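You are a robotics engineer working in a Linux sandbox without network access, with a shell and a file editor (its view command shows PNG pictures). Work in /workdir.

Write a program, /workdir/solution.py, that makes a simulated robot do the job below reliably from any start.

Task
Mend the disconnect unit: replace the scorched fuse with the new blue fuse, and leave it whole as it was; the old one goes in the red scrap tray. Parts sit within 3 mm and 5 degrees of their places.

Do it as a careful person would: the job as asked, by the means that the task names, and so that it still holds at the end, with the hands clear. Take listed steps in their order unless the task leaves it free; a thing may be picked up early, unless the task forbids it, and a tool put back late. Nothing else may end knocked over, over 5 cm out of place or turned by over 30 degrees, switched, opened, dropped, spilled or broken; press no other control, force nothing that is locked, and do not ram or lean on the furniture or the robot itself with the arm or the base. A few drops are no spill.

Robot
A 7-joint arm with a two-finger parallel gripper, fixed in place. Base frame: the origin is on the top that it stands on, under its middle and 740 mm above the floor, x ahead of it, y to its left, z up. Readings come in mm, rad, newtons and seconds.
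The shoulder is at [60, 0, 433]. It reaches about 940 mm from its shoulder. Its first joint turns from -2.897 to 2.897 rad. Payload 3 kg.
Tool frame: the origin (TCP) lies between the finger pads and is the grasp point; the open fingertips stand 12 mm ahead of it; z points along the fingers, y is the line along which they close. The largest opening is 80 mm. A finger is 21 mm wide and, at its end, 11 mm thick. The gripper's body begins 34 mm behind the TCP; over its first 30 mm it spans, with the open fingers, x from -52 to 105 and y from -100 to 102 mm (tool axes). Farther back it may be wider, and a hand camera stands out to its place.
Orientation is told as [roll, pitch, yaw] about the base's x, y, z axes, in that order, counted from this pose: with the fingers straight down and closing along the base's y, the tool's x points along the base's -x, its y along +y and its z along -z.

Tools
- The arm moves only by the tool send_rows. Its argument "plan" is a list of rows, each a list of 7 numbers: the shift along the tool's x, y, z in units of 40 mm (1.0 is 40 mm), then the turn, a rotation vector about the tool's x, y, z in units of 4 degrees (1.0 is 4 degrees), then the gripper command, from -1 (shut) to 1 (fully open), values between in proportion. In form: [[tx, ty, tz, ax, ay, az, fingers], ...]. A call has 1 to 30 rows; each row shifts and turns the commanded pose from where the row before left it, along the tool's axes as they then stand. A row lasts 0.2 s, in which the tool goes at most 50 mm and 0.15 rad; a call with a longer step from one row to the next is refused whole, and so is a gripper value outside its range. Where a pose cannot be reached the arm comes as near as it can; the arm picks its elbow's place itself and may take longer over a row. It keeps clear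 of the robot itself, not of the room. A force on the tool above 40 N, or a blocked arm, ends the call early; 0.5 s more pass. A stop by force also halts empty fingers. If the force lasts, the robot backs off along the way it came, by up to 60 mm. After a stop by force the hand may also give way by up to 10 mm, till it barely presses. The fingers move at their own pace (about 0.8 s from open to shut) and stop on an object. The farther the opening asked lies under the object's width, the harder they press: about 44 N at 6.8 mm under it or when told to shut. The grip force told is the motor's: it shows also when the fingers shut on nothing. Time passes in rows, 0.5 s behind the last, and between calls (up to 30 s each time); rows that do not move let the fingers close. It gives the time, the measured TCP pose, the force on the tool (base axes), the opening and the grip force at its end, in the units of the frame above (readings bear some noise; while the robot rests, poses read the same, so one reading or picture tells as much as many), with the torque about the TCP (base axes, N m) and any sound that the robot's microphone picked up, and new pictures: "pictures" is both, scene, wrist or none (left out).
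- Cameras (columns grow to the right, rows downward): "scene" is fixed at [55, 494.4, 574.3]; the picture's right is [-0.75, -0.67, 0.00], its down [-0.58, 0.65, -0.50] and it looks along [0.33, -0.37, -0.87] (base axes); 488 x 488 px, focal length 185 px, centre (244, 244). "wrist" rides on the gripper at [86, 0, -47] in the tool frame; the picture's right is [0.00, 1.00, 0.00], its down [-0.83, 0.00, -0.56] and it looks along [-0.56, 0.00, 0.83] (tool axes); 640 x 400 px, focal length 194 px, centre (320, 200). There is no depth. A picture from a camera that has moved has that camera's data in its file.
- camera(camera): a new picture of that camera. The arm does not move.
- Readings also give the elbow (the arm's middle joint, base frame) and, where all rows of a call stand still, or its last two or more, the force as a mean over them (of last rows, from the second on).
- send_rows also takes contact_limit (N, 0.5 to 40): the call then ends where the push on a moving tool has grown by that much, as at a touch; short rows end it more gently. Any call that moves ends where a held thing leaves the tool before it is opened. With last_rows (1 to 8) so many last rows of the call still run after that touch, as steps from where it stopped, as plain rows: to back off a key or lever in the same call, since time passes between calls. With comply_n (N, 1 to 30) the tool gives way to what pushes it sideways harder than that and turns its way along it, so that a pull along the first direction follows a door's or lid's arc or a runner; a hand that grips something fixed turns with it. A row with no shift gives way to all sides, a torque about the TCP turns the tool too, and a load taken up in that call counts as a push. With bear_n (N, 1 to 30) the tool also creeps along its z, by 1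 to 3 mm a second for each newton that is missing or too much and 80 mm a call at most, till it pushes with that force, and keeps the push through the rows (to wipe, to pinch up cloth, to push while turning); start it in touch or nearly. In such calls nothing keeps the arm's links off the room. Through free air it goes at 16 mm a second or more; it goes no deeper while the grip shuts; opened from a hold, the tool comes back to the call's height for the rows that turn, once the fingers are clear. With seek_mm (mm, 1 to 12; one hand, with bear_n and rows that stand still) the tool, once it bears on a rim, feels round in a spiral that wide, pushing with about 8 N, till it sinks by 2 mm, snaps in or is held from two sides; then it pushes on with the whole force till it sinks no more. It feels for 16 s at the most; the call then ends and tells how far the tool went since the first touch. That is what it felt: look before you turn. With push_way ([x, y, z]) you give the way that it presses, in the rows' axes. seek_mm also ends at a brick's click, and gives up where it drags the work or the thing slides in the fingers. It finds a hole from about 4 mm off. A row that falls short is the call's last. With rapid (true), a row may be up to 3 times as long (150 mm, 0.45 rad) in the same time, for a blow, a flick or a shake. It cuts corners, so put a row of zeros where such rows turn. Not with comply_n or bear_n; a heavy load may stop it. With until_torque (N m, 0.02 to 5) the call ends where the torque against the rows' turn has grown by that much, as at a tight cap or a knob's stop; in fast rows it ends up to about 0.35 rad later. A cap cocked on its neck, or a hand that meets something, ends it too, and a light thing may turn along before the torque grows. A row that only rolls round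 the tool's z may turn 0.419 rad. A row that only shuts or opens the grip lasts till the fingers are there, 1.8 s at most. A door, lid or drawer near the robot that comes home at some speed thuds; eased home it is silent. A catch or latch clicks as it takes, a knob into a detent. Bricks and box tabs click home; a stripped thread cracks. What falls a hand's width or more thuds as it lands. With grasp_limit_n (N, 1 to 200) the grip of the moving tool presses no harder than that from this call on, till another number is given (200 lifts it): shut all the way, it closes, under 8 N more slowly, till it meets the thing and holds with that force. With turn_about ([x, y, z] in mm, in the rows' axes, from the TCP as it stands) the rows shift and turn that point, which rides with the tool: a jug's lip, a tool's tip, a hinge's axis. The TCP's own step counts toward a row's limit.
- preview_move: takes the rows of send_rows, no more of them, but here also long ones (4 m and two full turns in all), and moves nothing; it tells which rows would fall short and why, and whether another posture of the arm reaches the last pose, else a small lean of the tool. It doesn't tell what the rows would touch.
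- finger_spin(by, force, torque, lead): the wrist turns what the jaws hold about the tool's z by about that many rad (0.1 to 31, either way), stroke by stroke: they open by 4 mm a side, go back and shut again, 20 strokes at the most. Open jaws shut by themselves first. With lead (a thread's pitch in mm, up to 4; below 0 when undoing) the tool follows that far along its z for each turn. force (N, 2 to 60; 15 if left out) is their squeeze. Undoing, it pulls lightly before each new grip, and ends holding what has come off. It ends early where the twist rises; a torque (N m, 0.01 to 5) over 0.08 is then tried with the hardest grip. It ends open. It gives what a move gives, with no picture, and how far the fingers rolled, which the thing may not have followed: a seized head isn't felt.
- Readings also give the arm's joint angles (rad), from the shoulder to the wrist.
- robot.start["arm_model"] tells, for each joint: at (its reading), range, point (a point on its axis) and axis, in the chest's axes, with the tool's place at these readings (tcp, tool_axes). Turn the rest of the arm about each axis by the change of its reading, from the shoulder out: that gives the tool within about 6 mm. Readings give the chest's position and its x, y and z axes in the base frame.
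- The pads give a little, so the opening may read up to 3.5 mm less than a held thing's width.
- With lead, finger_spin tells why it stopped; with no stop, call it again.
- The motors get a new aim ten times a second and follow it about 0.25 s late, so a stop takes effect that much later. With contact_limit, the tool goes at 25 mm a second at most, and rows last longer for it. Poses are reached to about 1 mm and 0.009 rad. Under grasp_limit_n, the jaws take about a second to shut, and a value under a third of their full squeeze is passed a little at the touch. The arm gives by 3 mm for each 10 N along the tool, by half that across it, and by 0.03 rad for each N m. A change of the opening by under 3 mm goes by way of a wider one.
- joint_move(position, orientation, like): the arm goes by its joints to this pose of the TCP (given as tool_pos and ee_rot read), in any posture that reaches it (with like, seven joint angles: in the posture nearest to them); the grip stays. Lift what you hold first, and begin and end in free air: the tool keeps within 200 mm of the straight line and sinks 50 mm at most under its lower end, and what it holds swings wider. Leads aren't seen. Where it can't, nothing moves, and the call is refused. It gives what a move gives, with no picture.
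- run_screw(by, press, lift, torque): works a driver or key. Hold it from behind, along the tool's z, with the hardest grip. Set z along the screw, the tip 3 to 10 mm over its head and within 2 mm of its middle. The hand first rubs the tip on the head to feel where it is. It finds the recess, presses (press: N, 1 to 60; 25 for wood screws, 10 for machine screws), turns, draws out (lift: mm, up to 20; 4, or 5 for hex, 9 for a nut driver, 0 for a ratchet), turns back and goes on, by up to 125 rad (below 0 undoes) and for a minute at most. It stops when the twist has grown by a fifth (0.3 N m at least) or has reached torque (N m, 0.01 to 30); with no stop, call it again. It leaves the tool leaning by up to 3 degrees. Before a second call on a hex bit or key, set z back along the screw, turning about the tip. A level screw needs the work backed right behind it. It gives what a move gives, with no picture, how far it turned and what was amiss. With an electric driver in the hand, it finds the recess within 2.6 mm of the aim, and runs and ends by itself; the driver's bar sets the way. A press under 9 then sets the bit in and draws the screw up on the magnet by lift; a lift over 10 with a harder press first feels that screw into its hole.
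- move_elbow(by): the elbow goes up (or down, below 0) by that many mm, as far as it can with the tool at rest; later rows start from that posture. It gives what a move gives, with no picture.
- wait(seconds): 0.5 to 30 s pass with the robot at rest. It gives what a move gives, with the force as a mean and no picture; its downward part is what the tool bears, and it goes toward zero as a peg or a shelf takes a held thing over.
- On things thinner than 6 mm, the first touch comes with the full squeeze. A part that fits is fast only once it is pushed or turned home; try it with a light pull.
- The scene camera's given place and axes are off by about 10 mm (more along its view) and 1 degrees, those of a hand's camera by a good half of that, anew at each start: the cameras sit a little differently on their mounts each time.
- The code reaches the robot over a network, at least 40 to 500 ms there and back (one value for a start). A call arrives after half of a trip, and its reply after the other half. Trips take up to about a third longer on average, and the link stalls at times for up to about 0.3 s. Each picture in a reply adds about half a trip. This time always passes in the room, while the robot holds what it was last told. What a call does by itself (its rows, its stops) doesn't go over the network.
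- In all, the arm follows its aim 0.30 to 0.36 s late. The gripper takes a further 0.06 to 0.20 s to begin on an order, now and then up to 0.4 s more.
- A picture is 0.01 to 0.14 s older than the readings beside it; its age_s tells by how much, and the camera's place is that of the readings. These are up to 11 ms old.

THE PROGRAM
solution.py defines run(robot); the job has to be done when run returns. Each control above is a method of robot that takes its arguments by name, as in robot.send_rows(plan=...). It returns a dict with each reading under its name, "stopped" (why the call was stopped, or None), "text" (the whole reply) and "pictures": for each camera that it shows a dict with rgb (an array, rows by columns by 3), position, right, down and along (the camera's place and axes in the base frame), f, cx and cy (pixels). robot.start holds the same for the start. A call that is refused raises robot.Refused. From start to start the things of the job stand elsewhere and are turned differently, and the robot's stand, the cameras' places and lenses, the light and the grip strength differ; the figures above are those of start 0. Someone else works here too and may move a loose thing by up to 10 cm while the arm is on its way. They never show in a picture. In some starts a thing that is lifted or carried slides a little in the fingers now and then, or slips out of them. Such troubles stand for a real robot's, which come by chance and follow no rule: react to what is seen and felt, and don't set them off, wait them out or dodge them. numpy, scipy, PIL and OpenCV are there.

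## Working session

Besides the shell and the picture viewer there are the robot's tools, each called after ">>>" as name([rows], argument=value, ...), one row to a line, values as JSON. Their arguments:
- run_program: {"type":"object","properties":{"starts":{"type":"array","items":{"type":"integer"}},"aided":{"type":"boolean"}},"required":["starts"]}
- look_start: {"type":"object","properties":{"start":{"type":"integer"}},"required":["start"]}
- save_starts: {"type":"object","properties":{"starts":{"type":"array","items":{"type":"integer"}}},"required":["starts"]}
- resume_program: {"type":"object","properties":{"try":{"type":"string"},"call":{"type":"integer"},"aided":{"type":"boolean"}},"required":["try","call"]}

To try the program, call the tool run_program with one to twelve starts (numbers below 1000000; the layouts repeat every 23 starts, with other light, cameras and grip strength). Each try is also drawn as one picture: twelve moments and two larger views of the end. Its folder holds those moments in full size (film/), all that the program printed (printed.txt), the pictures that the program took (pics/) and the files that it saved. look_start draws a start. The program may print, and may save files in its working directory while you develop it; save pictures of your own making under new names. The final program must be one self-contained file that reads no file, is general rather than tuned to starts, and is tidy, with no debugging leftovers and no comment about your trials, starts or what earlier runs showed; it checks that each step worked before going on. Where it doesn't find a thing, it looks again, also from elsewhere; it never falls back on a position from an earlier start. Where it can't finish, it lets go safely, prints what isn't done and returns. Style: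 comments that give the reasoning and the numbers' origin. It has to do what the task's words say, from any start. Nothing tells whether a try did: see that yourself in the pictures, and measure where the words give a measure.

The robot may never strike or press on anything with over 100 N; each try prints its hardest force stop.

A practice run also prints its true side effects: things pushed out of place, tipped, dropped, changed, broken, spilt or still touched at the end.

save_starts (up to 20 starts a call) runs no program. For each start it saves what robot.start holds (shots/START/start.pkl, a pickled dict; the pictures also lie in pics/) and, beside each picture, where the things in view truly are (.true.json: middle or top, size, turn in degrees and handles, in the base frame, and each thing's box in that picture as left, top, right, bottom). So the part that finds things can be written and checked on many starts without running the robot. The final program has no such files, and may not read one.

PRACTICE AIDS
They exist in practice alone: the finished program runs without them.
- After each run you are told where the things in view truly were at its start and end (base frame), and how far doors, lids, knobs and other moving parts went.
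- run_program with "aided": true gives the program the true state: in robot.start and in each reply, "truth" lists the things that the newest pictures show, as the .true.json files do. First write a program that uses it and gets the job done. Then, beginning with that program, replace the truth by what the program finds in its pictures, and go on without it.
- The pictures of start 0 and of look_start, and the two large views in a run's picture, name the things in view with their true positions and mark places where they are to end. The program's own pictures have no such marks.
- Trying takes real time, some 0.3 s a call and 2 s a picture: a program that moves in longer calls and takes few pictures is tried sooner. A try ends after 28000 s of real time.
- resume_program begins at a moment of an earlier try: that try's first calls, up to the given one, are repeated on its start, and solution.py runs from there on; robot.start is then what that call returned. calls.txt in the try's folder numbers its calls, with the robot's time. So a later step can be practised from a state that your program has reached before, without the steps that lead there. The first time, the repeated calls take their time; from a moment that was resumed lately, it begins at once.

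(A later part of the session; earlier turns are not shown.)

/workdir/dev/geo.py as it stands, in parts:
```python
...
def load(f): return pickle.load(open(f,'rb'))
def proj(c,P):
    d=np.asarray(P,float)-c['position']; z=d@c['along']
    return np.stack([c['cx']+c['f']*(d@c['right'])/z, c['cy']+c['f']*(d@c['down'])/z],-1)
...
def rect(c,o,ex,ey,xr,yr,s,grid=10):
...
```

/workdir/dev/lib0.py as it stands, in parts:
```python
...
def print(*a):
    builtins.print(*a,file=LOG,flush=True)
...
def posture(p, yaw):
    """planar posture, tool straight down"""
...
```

```bash
cd /workdir; cat > dev/cal0.py <<'EOF'
import sys;sys.path.insert(0,'/workdir/dev')
from geo import *
from scipy.spatial.transform import Rotation as Rot
from scipy.optimize import least_squares
a=np.radians(34.2)
C0=np.array([[0,1,0],[-np.cos(a),0,-np.sin(a)],[-np.sin(a),0,np.cos(a)]]).T
def cam(d,h):
    R=d['R']@Rot.from_rotvec(h[3:6]).as_matrix()@C0
    c=dict(d['pic']); c.update(position=d['p']+d['R']@(np.array([86,0,-47.])+h[:3]),right=R[:,0],down=R[:,1],along=R[:,2]); 
    if len(h)>6: c['f']=c['f']+h[6]
    return c
def rectE(x0,x1,y0,y1,z,step=6):
    P=[];T=[]
    cs=np.array([[x0,y0,z],[x1,y0,z],[x1,y1,z],[x0,y1,z]],float)
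    for i in range(4):
        A,B=cs[i],cs[(i+1)%4];L=np.linalg.norm(B-A);n=max(2,int(L/step))
        for t in (np.arange(n)+.5)/n: P.append(A+(B-A)*t);T.append((B-A)/L)
    return np.array(P),np.array(T)
def measure(c,P,T,rng):
    uv=proj(c,P); t=proj(c,P+T*.5)-uv; t/=np.linalg.norm(t,axis=1)[:,None]; n=np.stack([t[:,1],-t[:,0]],1)
    s=np.arange(-rng-1,rng+1.01,.5); im=c['rgb'].astype(np.float32)
    pr=0
    for k in(-1.5,-.5,.5,1.5):
        g=(uv[:,None]+s[None,:,None]*n[:,None]+k*t[:,None]-.5).astype(np.float32)
        pr=pr+cv2.remap(im,g[...,0],g[...,1],cv2.INTER_CUBIC)/4
    g=np.linalg.norm(pr[:,4:]-pr[:,:-4],axis=2); s=s[2:-2]
    i=np.clip(np.argmax(g,1),1,len(s)-2); r=np.arange(len(P))
    a_,b,c_=g[r,i-1],g[r,i],g[r,i+1]; off=s[i]+.5*np.clip(.5*(a_-c_)/(a_-2*b+c_-1e-6),-1,1)
    ok=(b>10)&(b>=a_)&(b>=c_)&(uv[:,0]>5)&(uv[:,0]<635)&(uv[:,1]>5)&(uv[:,1]<245)
    return uv+off[:,None]*n,n,ok
def calib(D,P,T,withf=False):
    h=np.zeros(7 if withf else 6)
    for rng in (14,8,4,2,2):
        M=[measure(cam(d,h),P,T,rng) for d in D]
        f=lambda h:np.concatenate([((proj(cam(d,h),P)-q)*n).sum(1)[ok] for d,(q,n,ok) in zip(D,M)])
        r=least_squares(f,h,loss='cauchy',f_scale=rng/6,x_scale=[1,1,1,.01,.01,.01,1][:len(h)]);h=r.x
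    print(np.round(h,4),np.median(np.abs(r.fun)),len(r.fun), [np.round(np.median(np.abs(((proj(cam(d,h),P)-q)*n).sum(1)[ok])),2) for d,(q,n,ok) in zip(D,M)])
    return h
if __name__=='__main__':
    D=[load(f'runs/006_start17/c{k}.pkl') for k in range(8)]
    P,T=rectE(270,490,-240,-120,54)
    calib(D,P,T,True); h=calib(D,P,T); np.save('dev/h17.npy',h)
    o=(380,-180)
    ims=[rect(cam(D[k],h),(*o,54),(1,0,0),(0,1,0),(-120,120),(-70,70),7) for k in (3,0)]
    cv2.imwrite('my/a.png',np.vstack(ims))
EOF
python3 dev/cal0.py
```

```text
[ 8.59500e-01 -2.69520e+00 -1.22537e+01  4.60000e-03  1.11000e-02
 -1.30000e-03  9.79500e-01] 0.22175038294696353 582 [np.float64(0.21), np.float64(0.25), np.float64(0.4), np.float64(0.19), np.float64(0.22), np.float64(0.23), np.float64(0.16), np.float64(0.22)]
[ 5.03400e-01 -2.76620e+00 -1.17253e+01  4.30000e-03  1.15000e-02
 -1.50000e-03] 0.2278512244322211 583 [np.float64(0.2), np.float64(0.18), np.float64(0.46), np.float64(0.27), np.float64(0.23), np.float64(0.23), np.float64(0.16), np.float64(0.27)]
```

View /workdir/my/a.png

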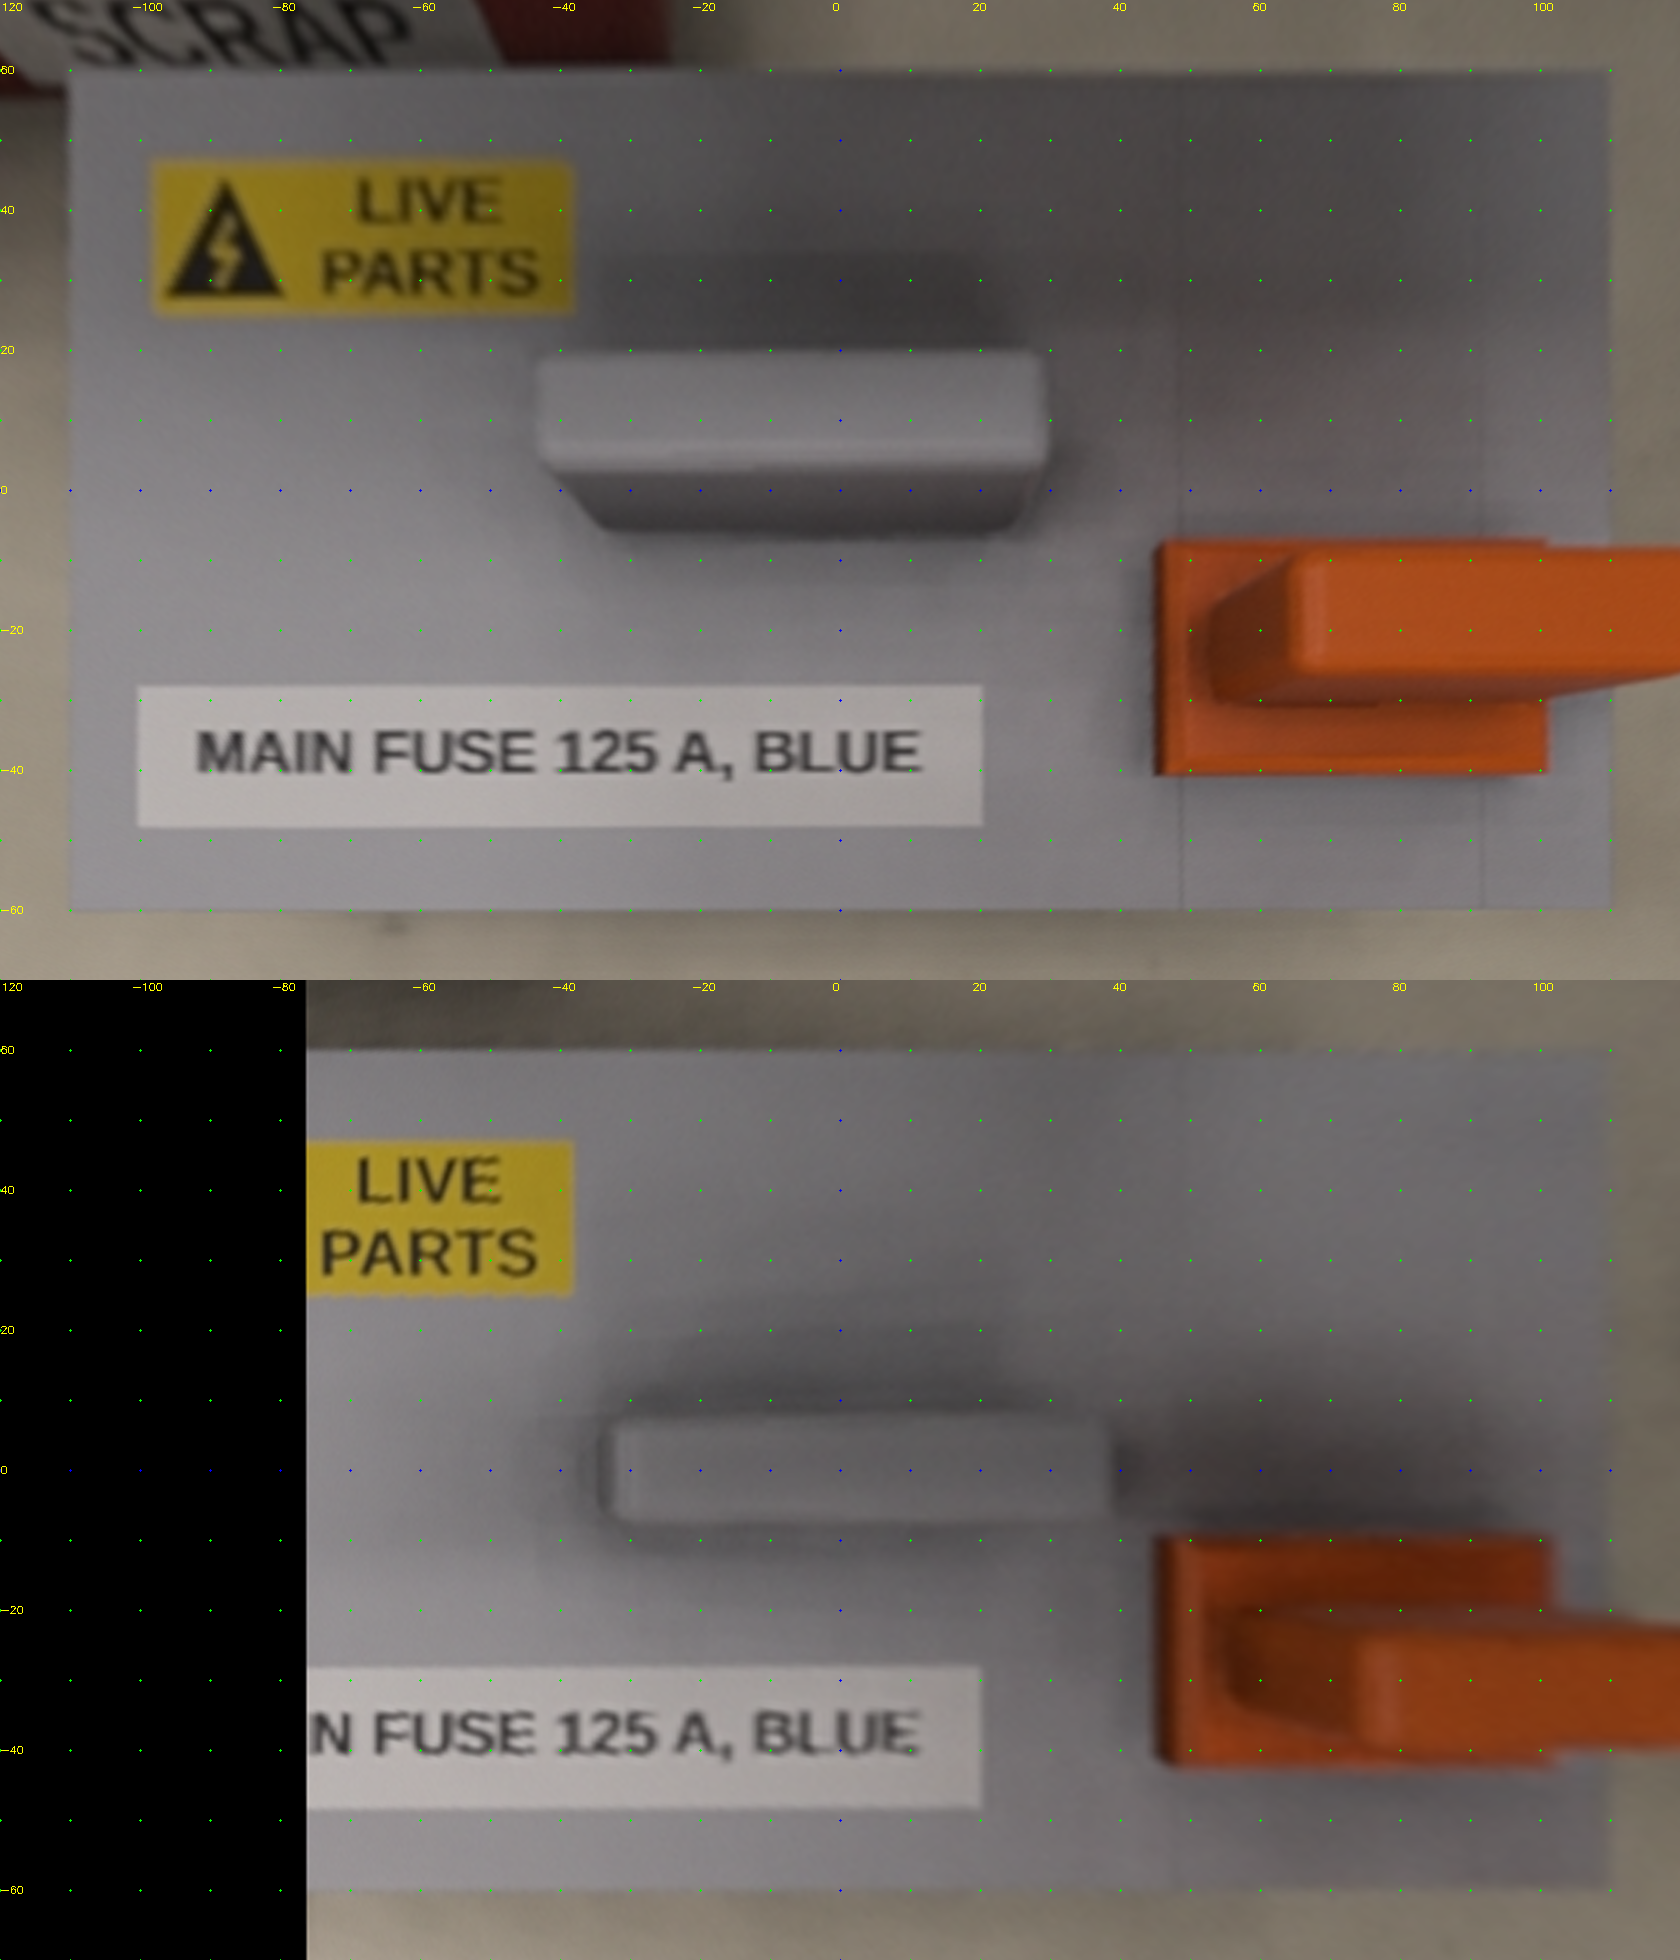

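```bash
cd /workdir; python3 -c "
import sys;sys.path.insert(0,'dev')
from cal0 import *
h=np.load('dev/h17.npy')
L=lambda f:cam(load('runs/'+f+'.pkl'),h)
X,Y,Z=np.eye(3)
A=[rect(L('004_start17/f3'),(620,-230,30),X,Y,(-50,50),(-25,25),8,5),
rect(L('009_start17/l'),(340,-180,46),X,Y,(-50,50),(-25,25),8,5),
rect(L('004_start17/f3'),(616,-170,0),X,Z,(-50,50),(-10,40),8,5),
rect(L('004_start17/f3'),(616,-159,0),X,Z,(-50,50),(-10,40),8,5),
rect(L('006_start17/c2'),(450,-221,50),X,Z,(-50,50),(-10,40),8,5),
rect(L('006_start17/c2'),(450,-212,50),X,Z,(-50,50),(-10,40),8,5),
rect(L('005_start17/p6'),(500.3,-60.4,46),X,Y,(-50,50),(-25,25),8,5),
rect(L('005_start17/h1'),(450,-205,54),X,Y,(-50,50),(-25,25),8,5),
]
cv2.imwrite('my/a.png',np.vstack([np.hstack(A[i:i+2]) for i in (0,2,4,6)]))
d=load('runs/008_start17/b1.pkl'); c=cam(d,h); R=d['R']
d2=load('runs/006_start17/c0.pkl'); c2=cam(d2,h)
B=[rect(c,d['p']+10.5*R[:,0],R[:,1],-R[:,2],(-70,70),(-25,45),6,5),rect(c2,d2['p']+10.5*d2['R'][:,0],d2['R'][:,1],-d2['R'][:,2],(-70,70),(-25,45),6,5)]
cv2.imwrite('my/b.png',np.hstack(B))
"
```

```text
(no output)
```

View /workdir/my/a.png

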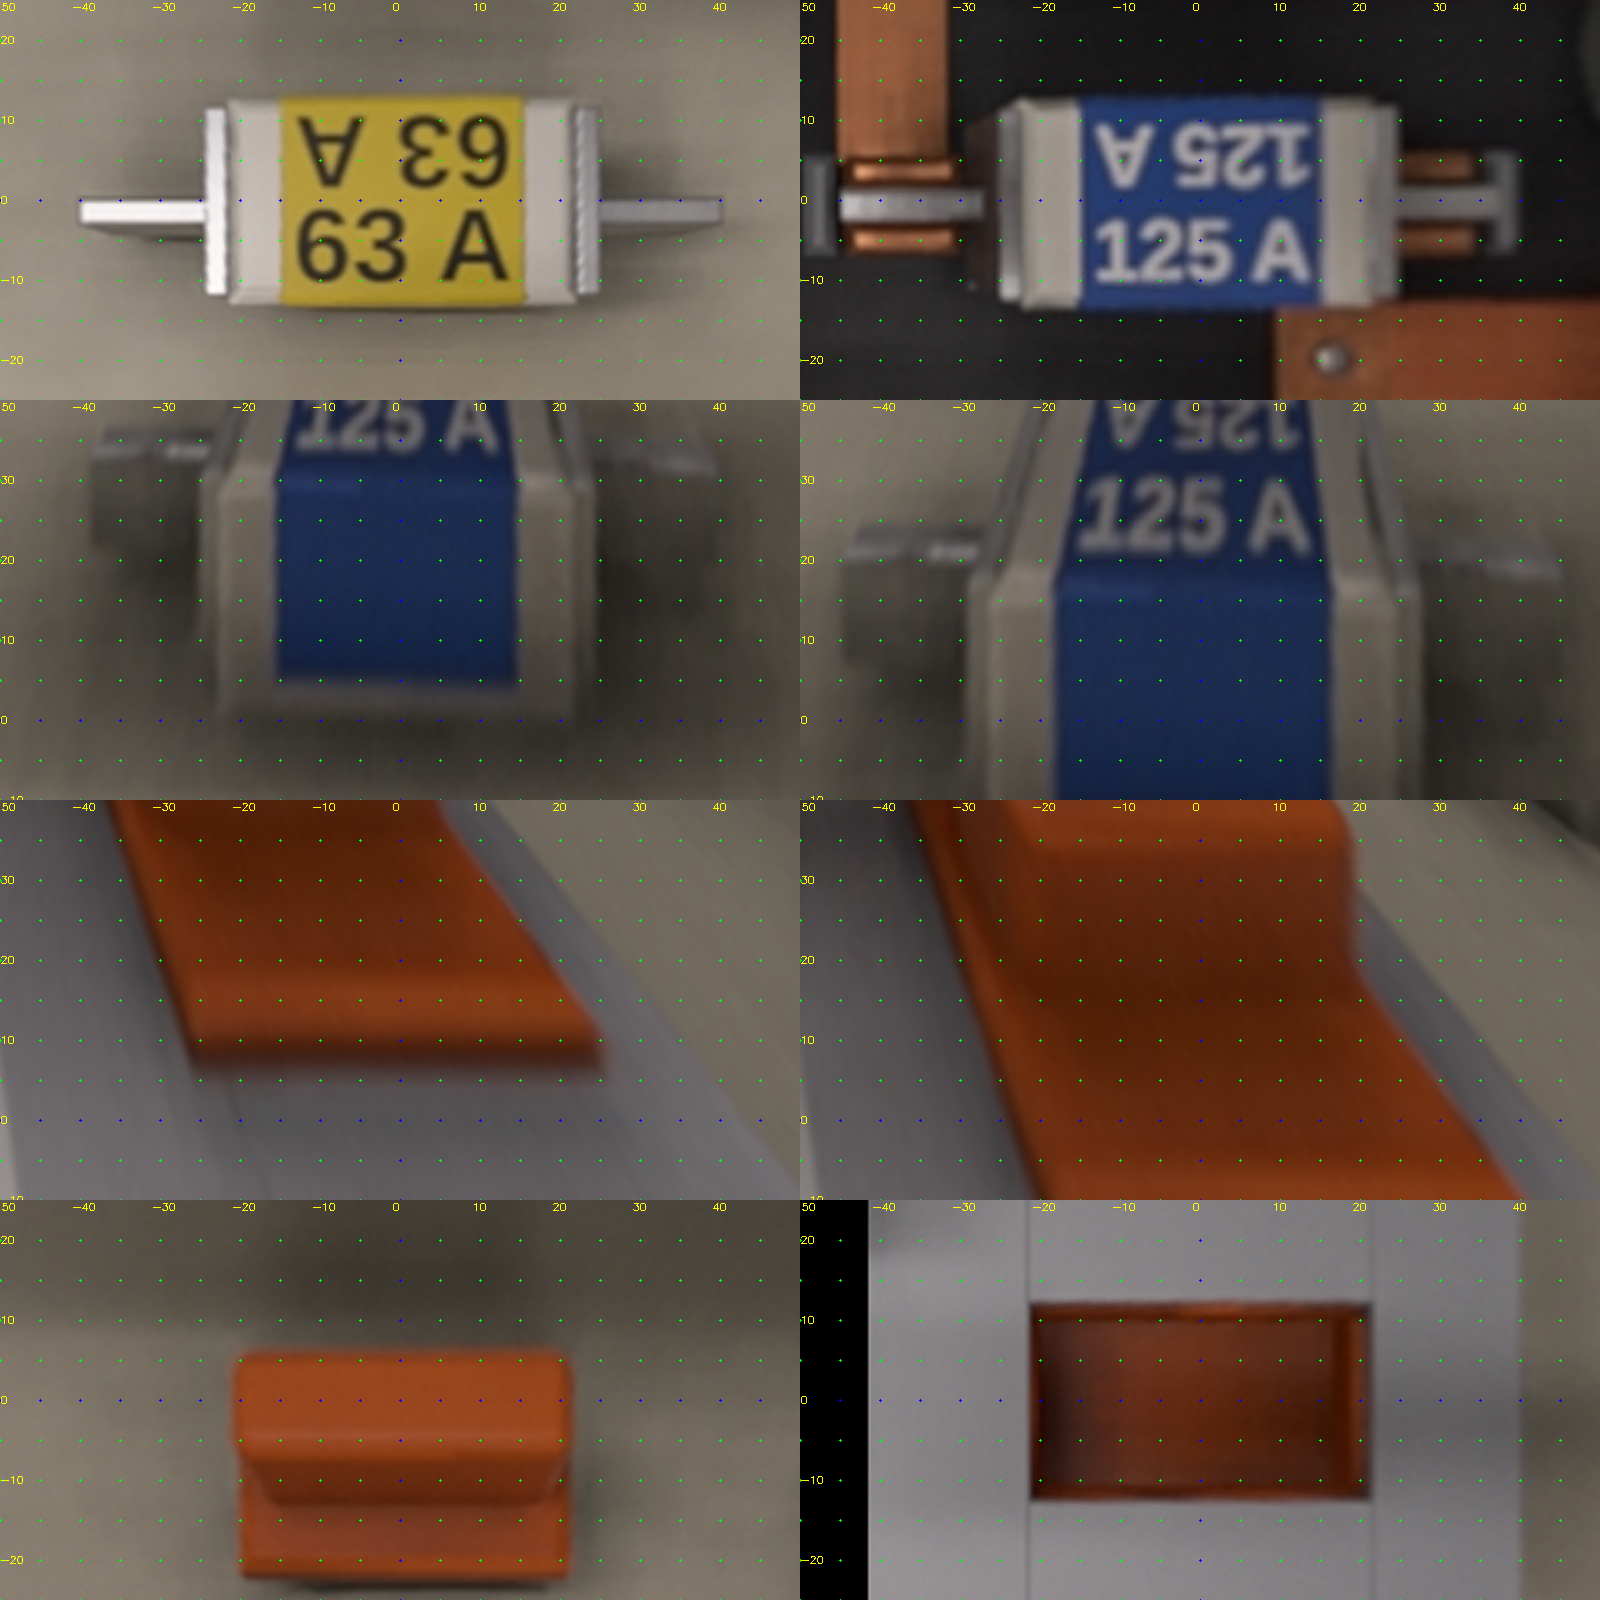

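View /workdir/my/b.png

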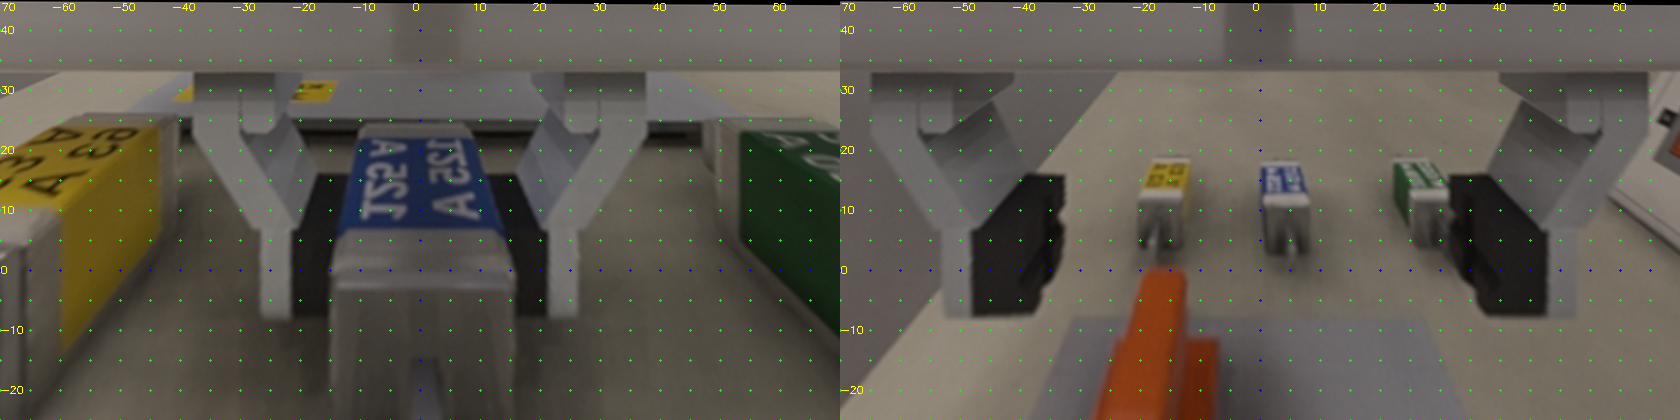

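```bash
cd /workdir; python3 -c "
import sys,json;sys.path.insert(0,'dev')
from cal0 import *
X,Y,Z=np.eye(3)
ims=[]
for s in [0,2,10,15,22,16]:
    c=load(f'shots/{s}/start.pkl')['pictures']['scene']
    ims.append(rect(c,(0,0,100),X,Y,(-300,300),(-300,300),1,50))
h=np.load('dev/h17.npy')
L=lambda f:cam(load('runs/'+f+'.pkl'),h)
A=[rect(L('004_start17/leaf1'),(265,-28,35),X,Y,(-100,100),(-100,100),3,10),rect(L('004_start17/u1'),(0,0,100),X,Y,(0,300),(-200,100),2,20),rect(L('005_start17/leaf1'),(442,62,0),X,np.array([0,.45,.893]),(-250,250),(-100,400),1.2,50)]
cv2.imwrite('my/a.png',np.vstack([np.hstack(ims[:3]),np.hstack(ims[3:]),np.hstack([a[:600,:600] for a in A])]))
import os; os.chdir('/tmp'); exec(open('/workdir/dev/lib0.py').read())
import builtins
for z in (26,60,90,130,200):
    builtins.print(z,[(r,np.round(posture([60+r,0,z],0)[[3,5]],2).tolist()) for r in (200,230,260,290,320)])
"
```

```text
26 [(200, [2.99, -0.68]), (230, [2.94, -0.57]), (260, [2.88, -0.47]), (290, [2.82, -0.38]), (320, [2.75, -0.29])]
60 [(200, [3.07, -0.6]), (230, [3.02, -0.49]), (260, [2.96, -0.39]), (290, [2.89, -0.3]), (320, [2.81, -0.22])]
90 [(200, [3.15, -0.49]), (230, [3.09, -0.38]), (260, [3.02, -0.29]), (290, [2.94, -0.21]), (320, [2.86, -0.14])]
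130 [(200, [3.24, -0.28]), (230, [3.16, -0.2]), (260, [3.08, -0.13]), (290, [3.0, -0.07]), (320, [2.92, -0.01])]
200 [(200, [3.35, 0.3]), (230, [3.25, 0.26]), (260, [3.16, 0.24]), (290, [3.06, 0.25]), (320, [2.97, 0.27])]
```

View /workdir/my/a.png

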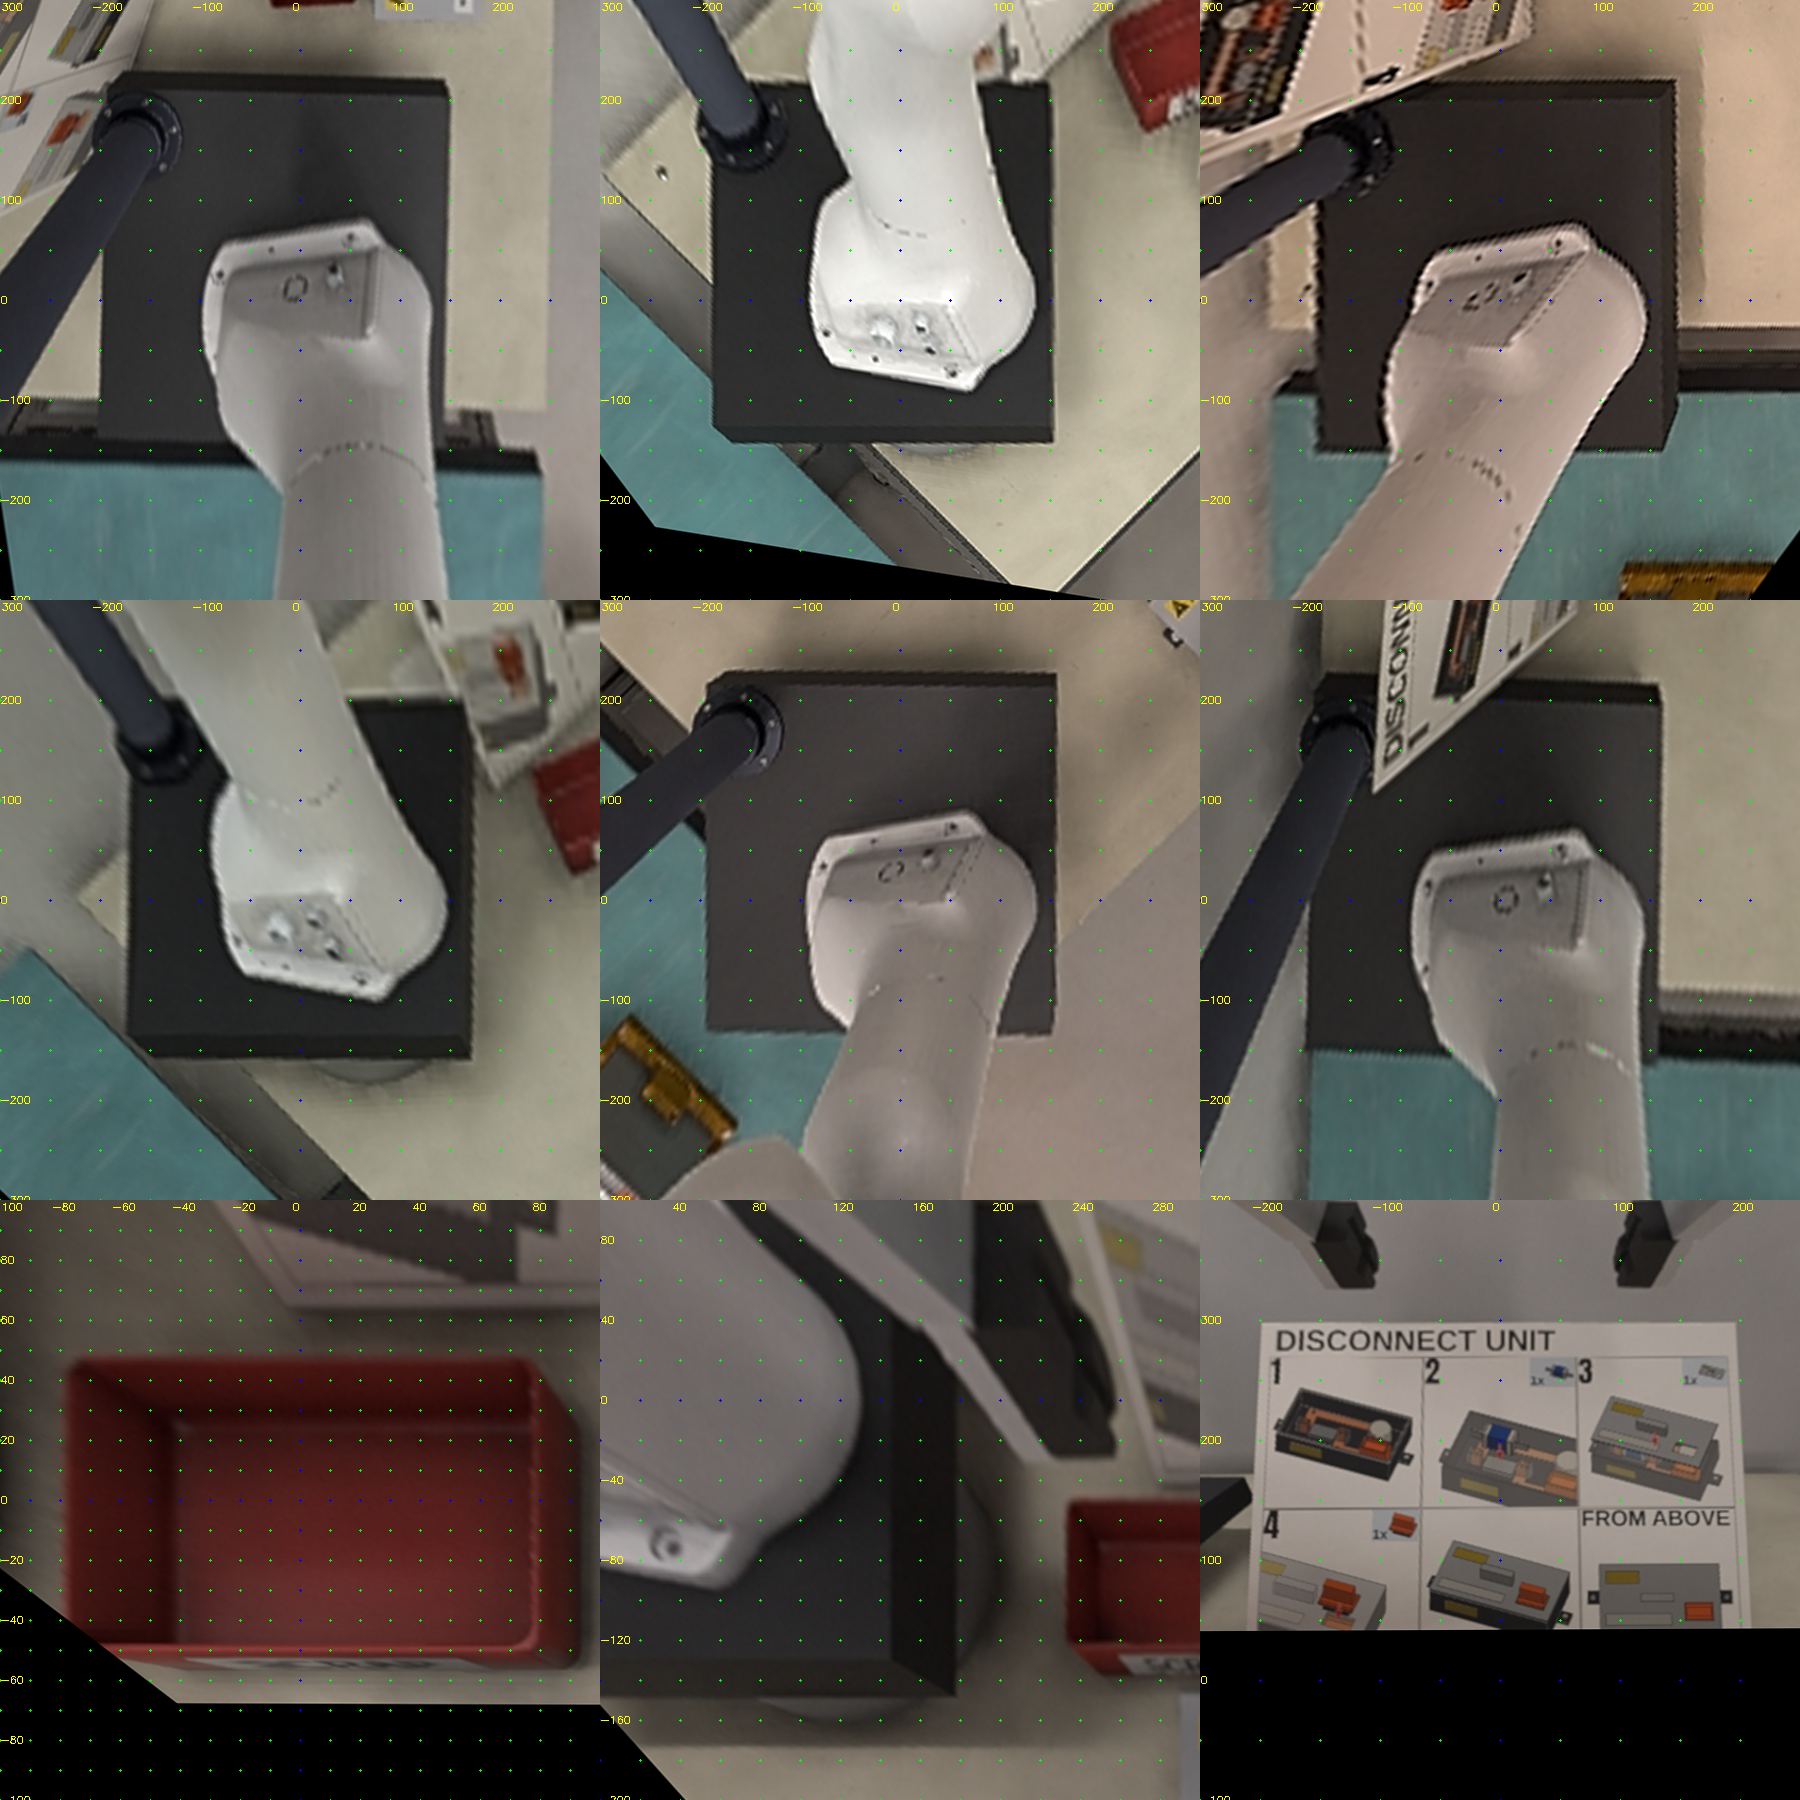

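```bash
cd /workdir; mkdir -p src; cat > src/10_head.py <<'EOF'
"""Replace the scorched fuse of the disconnect unit with the blue one.

The leaflet builds the unit up as fuse, lid, service plug, so it comes apart
the other way round.  Plug and lid wait on the table meanwhile.

The hand camera finds everything.  Its mount is up to a centimetre off while
the fits leave about 1 mm and 1 degree, so it is first calibrated on the lid.
Lengths are in mm, angles in rad, forces in N; poses are 4 x 4 matrices.
"""
import itertools
from collections import namedtuple

import cv2
import numpy as np
from scipy import ndimage
from scipy.optimize import least_squares
from scipy.spatial.transform import Rotation

UP = np.array([0.0, 0.0, 1.0])


class Trouble(Exception):
    """A step failed and there is no way left to mend it."""


class Lost(Exception):
    """The thing in the hand is gone or has to be gripped anew."""


# ------------------------------------------------------------------ geometry

def turn(vector):
    return Rotation.from_rotvec(vector).as_matrix()


def pose(position=(0, 0, 0), axes=np.eye(3)):
    matrix = np.eye(4)
    matrix[:3, :3], matrix[:3, 3] = axes, position
    return matrix


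def flat(x=0.0, y=0.0, z=0.0, yaw=0.0):
    """The pose of something level."""
    return pose((x, y, z), turn(UP * yaw))


def inverse(matrix):
    return np.linalg.inv(matrix)


def apply(matrix, points):
    return np.asarray(points, float) @ matrix[:3, :3].T + matrix[:3, 3]


def heading(matrix):
    return np.arctan2(matrix[1, 0], matrix[0, 0])


def wrap(angle):
    return (angle + np.pi) % (2 * np.pi) - np.pi


def angle_between(a, b):
    return Rotation.from_matrix(a[:3, :3].T @ b[:3, :3]).magnitude()


def box(x, y, z):
    """Lower and upper corner; a single number stands for a half-width."""
    return np.array([(-s, s) if np.isscalar(s) else s for s in (x, y, z)], float).T


def corners(block):
    return np.array(list(itertools.product(*block.T)))


def filling(block, spacing):
    """Points all through a box, its faces included."""
    lines = [np.linspace(a, b, int(np.ceil((b - a) / spacing)) + 1) for a, b in block.T]
    return np.stack(np.meshgrid(*lines), -1).reshape(-1, 3)


def distance_to(block, points):
    """Distance from a box, negative inside it."""
    beyond = np.maximum(block[0] - points, points - block[1])
    return np.linalg.norm(np.maximum(beyond, 0), axis=-1) + np.minimum(beyond.max(-1), 0)


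def crosses(block, eye, points):
    """Whether the lines from the eye to the points pass through a box."""
    step = points - eye
    step = np.where(np.abs(step) < 1e-9, 1e-9, step)
    a, b = (block[0] - eye) / step, (block[1] - eye) / step
    enter, leave = np.minimum(a, b).max(-1), np.maximum(a, b).min(-1)
    return (enter < leave) & (leave > 0) & (enter < 1)


EOF
cat > src/20_arm.py <<'EOF'
# ----------------------------------------------------------------------- arm

FINGERS_DOWN = np.diag([-1.0, 1.0, -1.0])   # the tool's axes at orientation zero
SHOULDER = np.array([60.0, 0.0, 433.0])
OPEN = 80.0


def polar(position):
    """Distance and bearing from the arm's first axis."""
    x, y = position[0] - SHOULDER[0], position[1] - SHOULDER[1]
    return np.hypot(x, y), np.arctan2(y, x)


def around(radius, bearing, z):
    return np.array([SHOULDER[0] + radius * np.cos(bearing), SHOULDER[1] + radius * np.sin(bearing), z])


class Aim(namedtuple("Aim", "position yaw tilt", defaults=(np.zeros(3),))):
    """A tool pose.  The yaw counts whole turns, so the wrist's stops can be
    planned for; the tilt is a level rotation vector in the base frame."""

    @classmethod
    def of(cls, matrix, near_yaw):
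        axis = np.cross(-UP, matrix[:3, 2])
        tilt = axis / np.sinc(np.arccos(np.clip(-matrix[2, 2], -1, 1)) / np.pi)
        yaw = heading(turn(-tilt) @ matrix[:3, :3] @ FINGERS_DOWN)
        return cls(matrix[:3, 3].copy(), near_yaw + wrap(yaw - near_yaw), tilt)

    @classmethod
    def within_stops(cls, matrix):
        """Joint 7 (-3.65 to 2.08) has its middle 0.785 left of the bearing."""
        return cls.of(matrix, polar(matrix[:3, 3])[1] + 0.785)

    @property
    def matrix(self):
        return pose(self.position, turn(self.tilt) @ turn(UP * self.yaw) @ FINGERS_DOWN)

    def shifted(self, by):
        return self._replace(position=self.position + by)

    def at_height(self, z):
        return self.shifted(UP * (z - self.position[2]))

    def towards(self, goal, share):
        """Part of the way to the goal, in an arc round the robot's base."""
        (r0, b0), (r1, b1) = polar(self.position), polar(goal.position)
        z = self.position[2] + share * (goal.position[2] - self.position[2])
        return Aim(around(r0 + share * (r1 - r0), b0 + share * (b1 - b0), z),
                   self.yaw + share * (goal.yaw - self.yaw),
                   self.tilt + share * (goal.tilt - self.tilt))

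    def posture(self):
        """Joint angles with the arm in one upright plane, None if too far.
        The link lengths and offsets are those of the robot's arm model."""
        radius, bearing = polar(self.position)
        lean = self.tilt @ [-np.sin(bearing), np.cos(bearing), 0]
        out = radius + 207 * np.sin(lean) - 88 * np.cos(lean)
        up = self.position[2] + 207 * np.cos(lean) + 88 * np.sin(lean) - SHOULDER[2]
        upper, fore, span = np.hypot(316, 82.5), np.hypot(384, 82.5), np.hypot(out, up)
        if not 100 < span < upper + fore - 6:
            return None
        rise = np.arctan2(out, up) - np.arccos((upper**2 + span**2 - fore**2) / (2 * upper * span))
        bend = np.pi - np.arccos((upper**2 + fore**2 - span**2) / (2 * upper * fore))
        shoulder, forearm = rise - np.arctan2(82.5, 316), rise + bend + np.arctan2(82.5, 384)
        return np.array([bearing, shoulder, 0, forearm - shoulder, 0,
                         np.pi - forearm + lean, bearing - self.yaw])

    def reachable(self):
        """The joint ranges of the arm model, less a small margin."""
        q = self.posture()
        return q is not None and abs(q[0]) < 2.8 and q[3] < 3.0 and q[5] > -0.52 and -3.55 < q[6] < 1.98

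    def leaned(self):
        """This pose with the least lean that brings it into reach, or None."""
        bearing = polar(self.position)[1]
        for lean in sorted(np.arange(-0.45, 0.46, 0.05), key=abs):
            aim = self._replace(tilt=self.tilt + lean * np.array([-np.sin(bearing), np.cos(bearing), 0]))
            if aim.reachable():
                return aim
        return None


class Arm:
    """Moves by rows.  Rows count from the commanded pose, which differs from
    the measured one under load, so both are kept."""

    def __init__(self, robot):
        self.robot = robot
        self.mount = np.zeros(6)      # the hand camera's offset from its nominal place
        self.opening = min(robot.start["width"], OPEN)
        self.sounds = ""
        self.read(robot.start)
        q = robot.start["joint angles"]
        self.aim = Aim.of(self.tool, q[0] + q[2] - q[4] - q[6])

    def read(self, reply):
        self.reply = reply
        self.tool = pose(reply["tool_pos"], Rotation.from_euler("xyz", reply["ee_rot"]).as_matrix() @ FINGERS_DOWN)
        self.force = np.array(reply.get("mean force") or reply["ft_force"], float)
        self.width = reply["width"]
        self.sounds += " ".join(line for line in reply["text"].splitlines() if line.startswith("heard"))

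    @property
    def position(self):
        return self.tool[:3, 3]

    def follow(self, aims, settle=0, look=False, **options):
        """Go through the poses, one a row.  False if the arm stopped short."""
        aims = list(aims)
        aims += (aims or [self.aim])[-1:] * settle
        for first in range(0, len(aims), 30):
            batch = aims[first:first + 30]
            rows, before = [], self.aim.matrix
            for aim in batch:
                step, before = inverse(before) @ aim.matrix, aim.matrix
                spin = Rotation.from_matrix(step[:3, :3]).as_rotvec(degrees=True)
                rows.append([float(x) for x in (*step[:3, 3] / 40, *spin / 4, self.opening / 40 - 1)])
            if look and first + 30 >= len(aims):
                options["pictures"] = "wrist"
            self.read(self.robot.send_rows(plan=rows, **options))
            if self.reply["stopped"] or "out of reach" in self.reply["text"]:
                nearest = min([self.aim] + batch, key=lambda a: np.linalg.norm(a.position - self.position)
                              + 100 * angle_between(a.matrix, self.tool))
                self.aim = Aim.of(self.tool, nearest.yaw)
                return False
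            self.aim = batch[-1]
        return True

    def way(self, start, goal, pace):
        """Rows of at most `pace` mm; long ways start and end gently."""
        radius = max(polar(start.position)[0], polar(goal.position)[0])
        sweep = abs(polar(goal.position)[1] - polar(start.position)[1])
        length = max(np.linalg.norm(goal.position - start.position), radius * sweep)
        spin = np.hypot(goal.yaw - start.yaw, np.linalg.norm(goal.tilt - start.tilt))
        rows = max(1, int(np.ceil(max(length / pace, spin / min(0.12, pace / 100)))))
        steps = np.ones(rows) if pace < 10 or rows < 2 else np.r_[0.35, 0.65, np.ones(rows - 2), 0.65, 0.35]
        return [start.towards(goal, share) for share in np.cumsum(steps) / steps.sum()]

    def move(self, *goals, pace=40.0, **options):
        aims = [self.aim]
        for goal in goals:
            aims += self.way(aims[-1], goal, pace)
        return self.follow(aims[1:], **options)

    def fingers(self, opening):
        """Open or shut on the spot; six rows cover the lag and the stroke."""
        self.opening = opening
        for _ in range(3):
            if self.follow([], settle=6):
                return
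        raise Trouble("the fingers are blocked")

    def view(self):
        """A picture from where the hand is, with the pose read beside it."""
        if "wrist" not in (self.reply.get("pictures") or {}):
            self.follow([], settle=2, look=True)
        if "wrist" not in (self.reply.get("pictures") or {}):
            self.reply["pictures"] = self.robot.camera(camera="wrist")["pictures"]
        return View(self, self.reply["pictures"]["wrist"])


EOF
cat > dev/look.py <<'EOF'
import pickle
def View(arm,pic): return pic
def run(robot):
    arm=Arm(robot); D={}
    def see(name,*aims):
        ok=arm.move(*aims,settle=2,look=True)
        if not ok: print(name,'short',arm.reply['text'][-300:])
        D[name]=dict(pic=arm.view(),tool=arm.tool,width=arm.width,truth=arm.reply['truth'],q=arm.reply['joint angles'])
    c=robot.start['pictures']['scene']; hit=c['position']-c['along']*c['position'][2]/c['along'][2]
    b=polar(hit)[1]
    see('out',arm.aim.at_height(400),Aim(around(380,b,400),b))
    T={t['name']:t for t in robot.start['truth']+arm.reply['truth']}
    L=T['grey lid']; U=flat(*L['centre'][:2],0,np.radians(L['yaw'])); y=heading(U)
    A=lambda u,v,z,a:Aim(apply(U,(u,v,z)),y+np.radians(a))
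    print('bearing',np.degrees(b).round(),np.degrees(polar(L['centre'])[1]).round())
    see('s0',A(0,40,320,90))
    see('s1',A(200,60,320,90))
    see('c0',A(0,30,140,90))
    see('c1',A(0,0,170,0))
    see('c2',A(0,-30,140,-90))
    f=T['blue fuse']; p=np.array(f['centre'],float); fy=np.radians(f['yaw'])
    fy=y+wrap(2*(fy-y-0.6))/2+0.6
    p[2]=120; a=Aim(p,fy).leaned()
    see('f0',a.at_height(160),a)
    pickle.dump(D,open('D.pkl','wb'))
    print([np.round(d['q'][4],2) for d in D.values()])
EOF
cat src/10_head.py src/20_arm.py dev/look.py > solution.py
```

```text
(no output)
```

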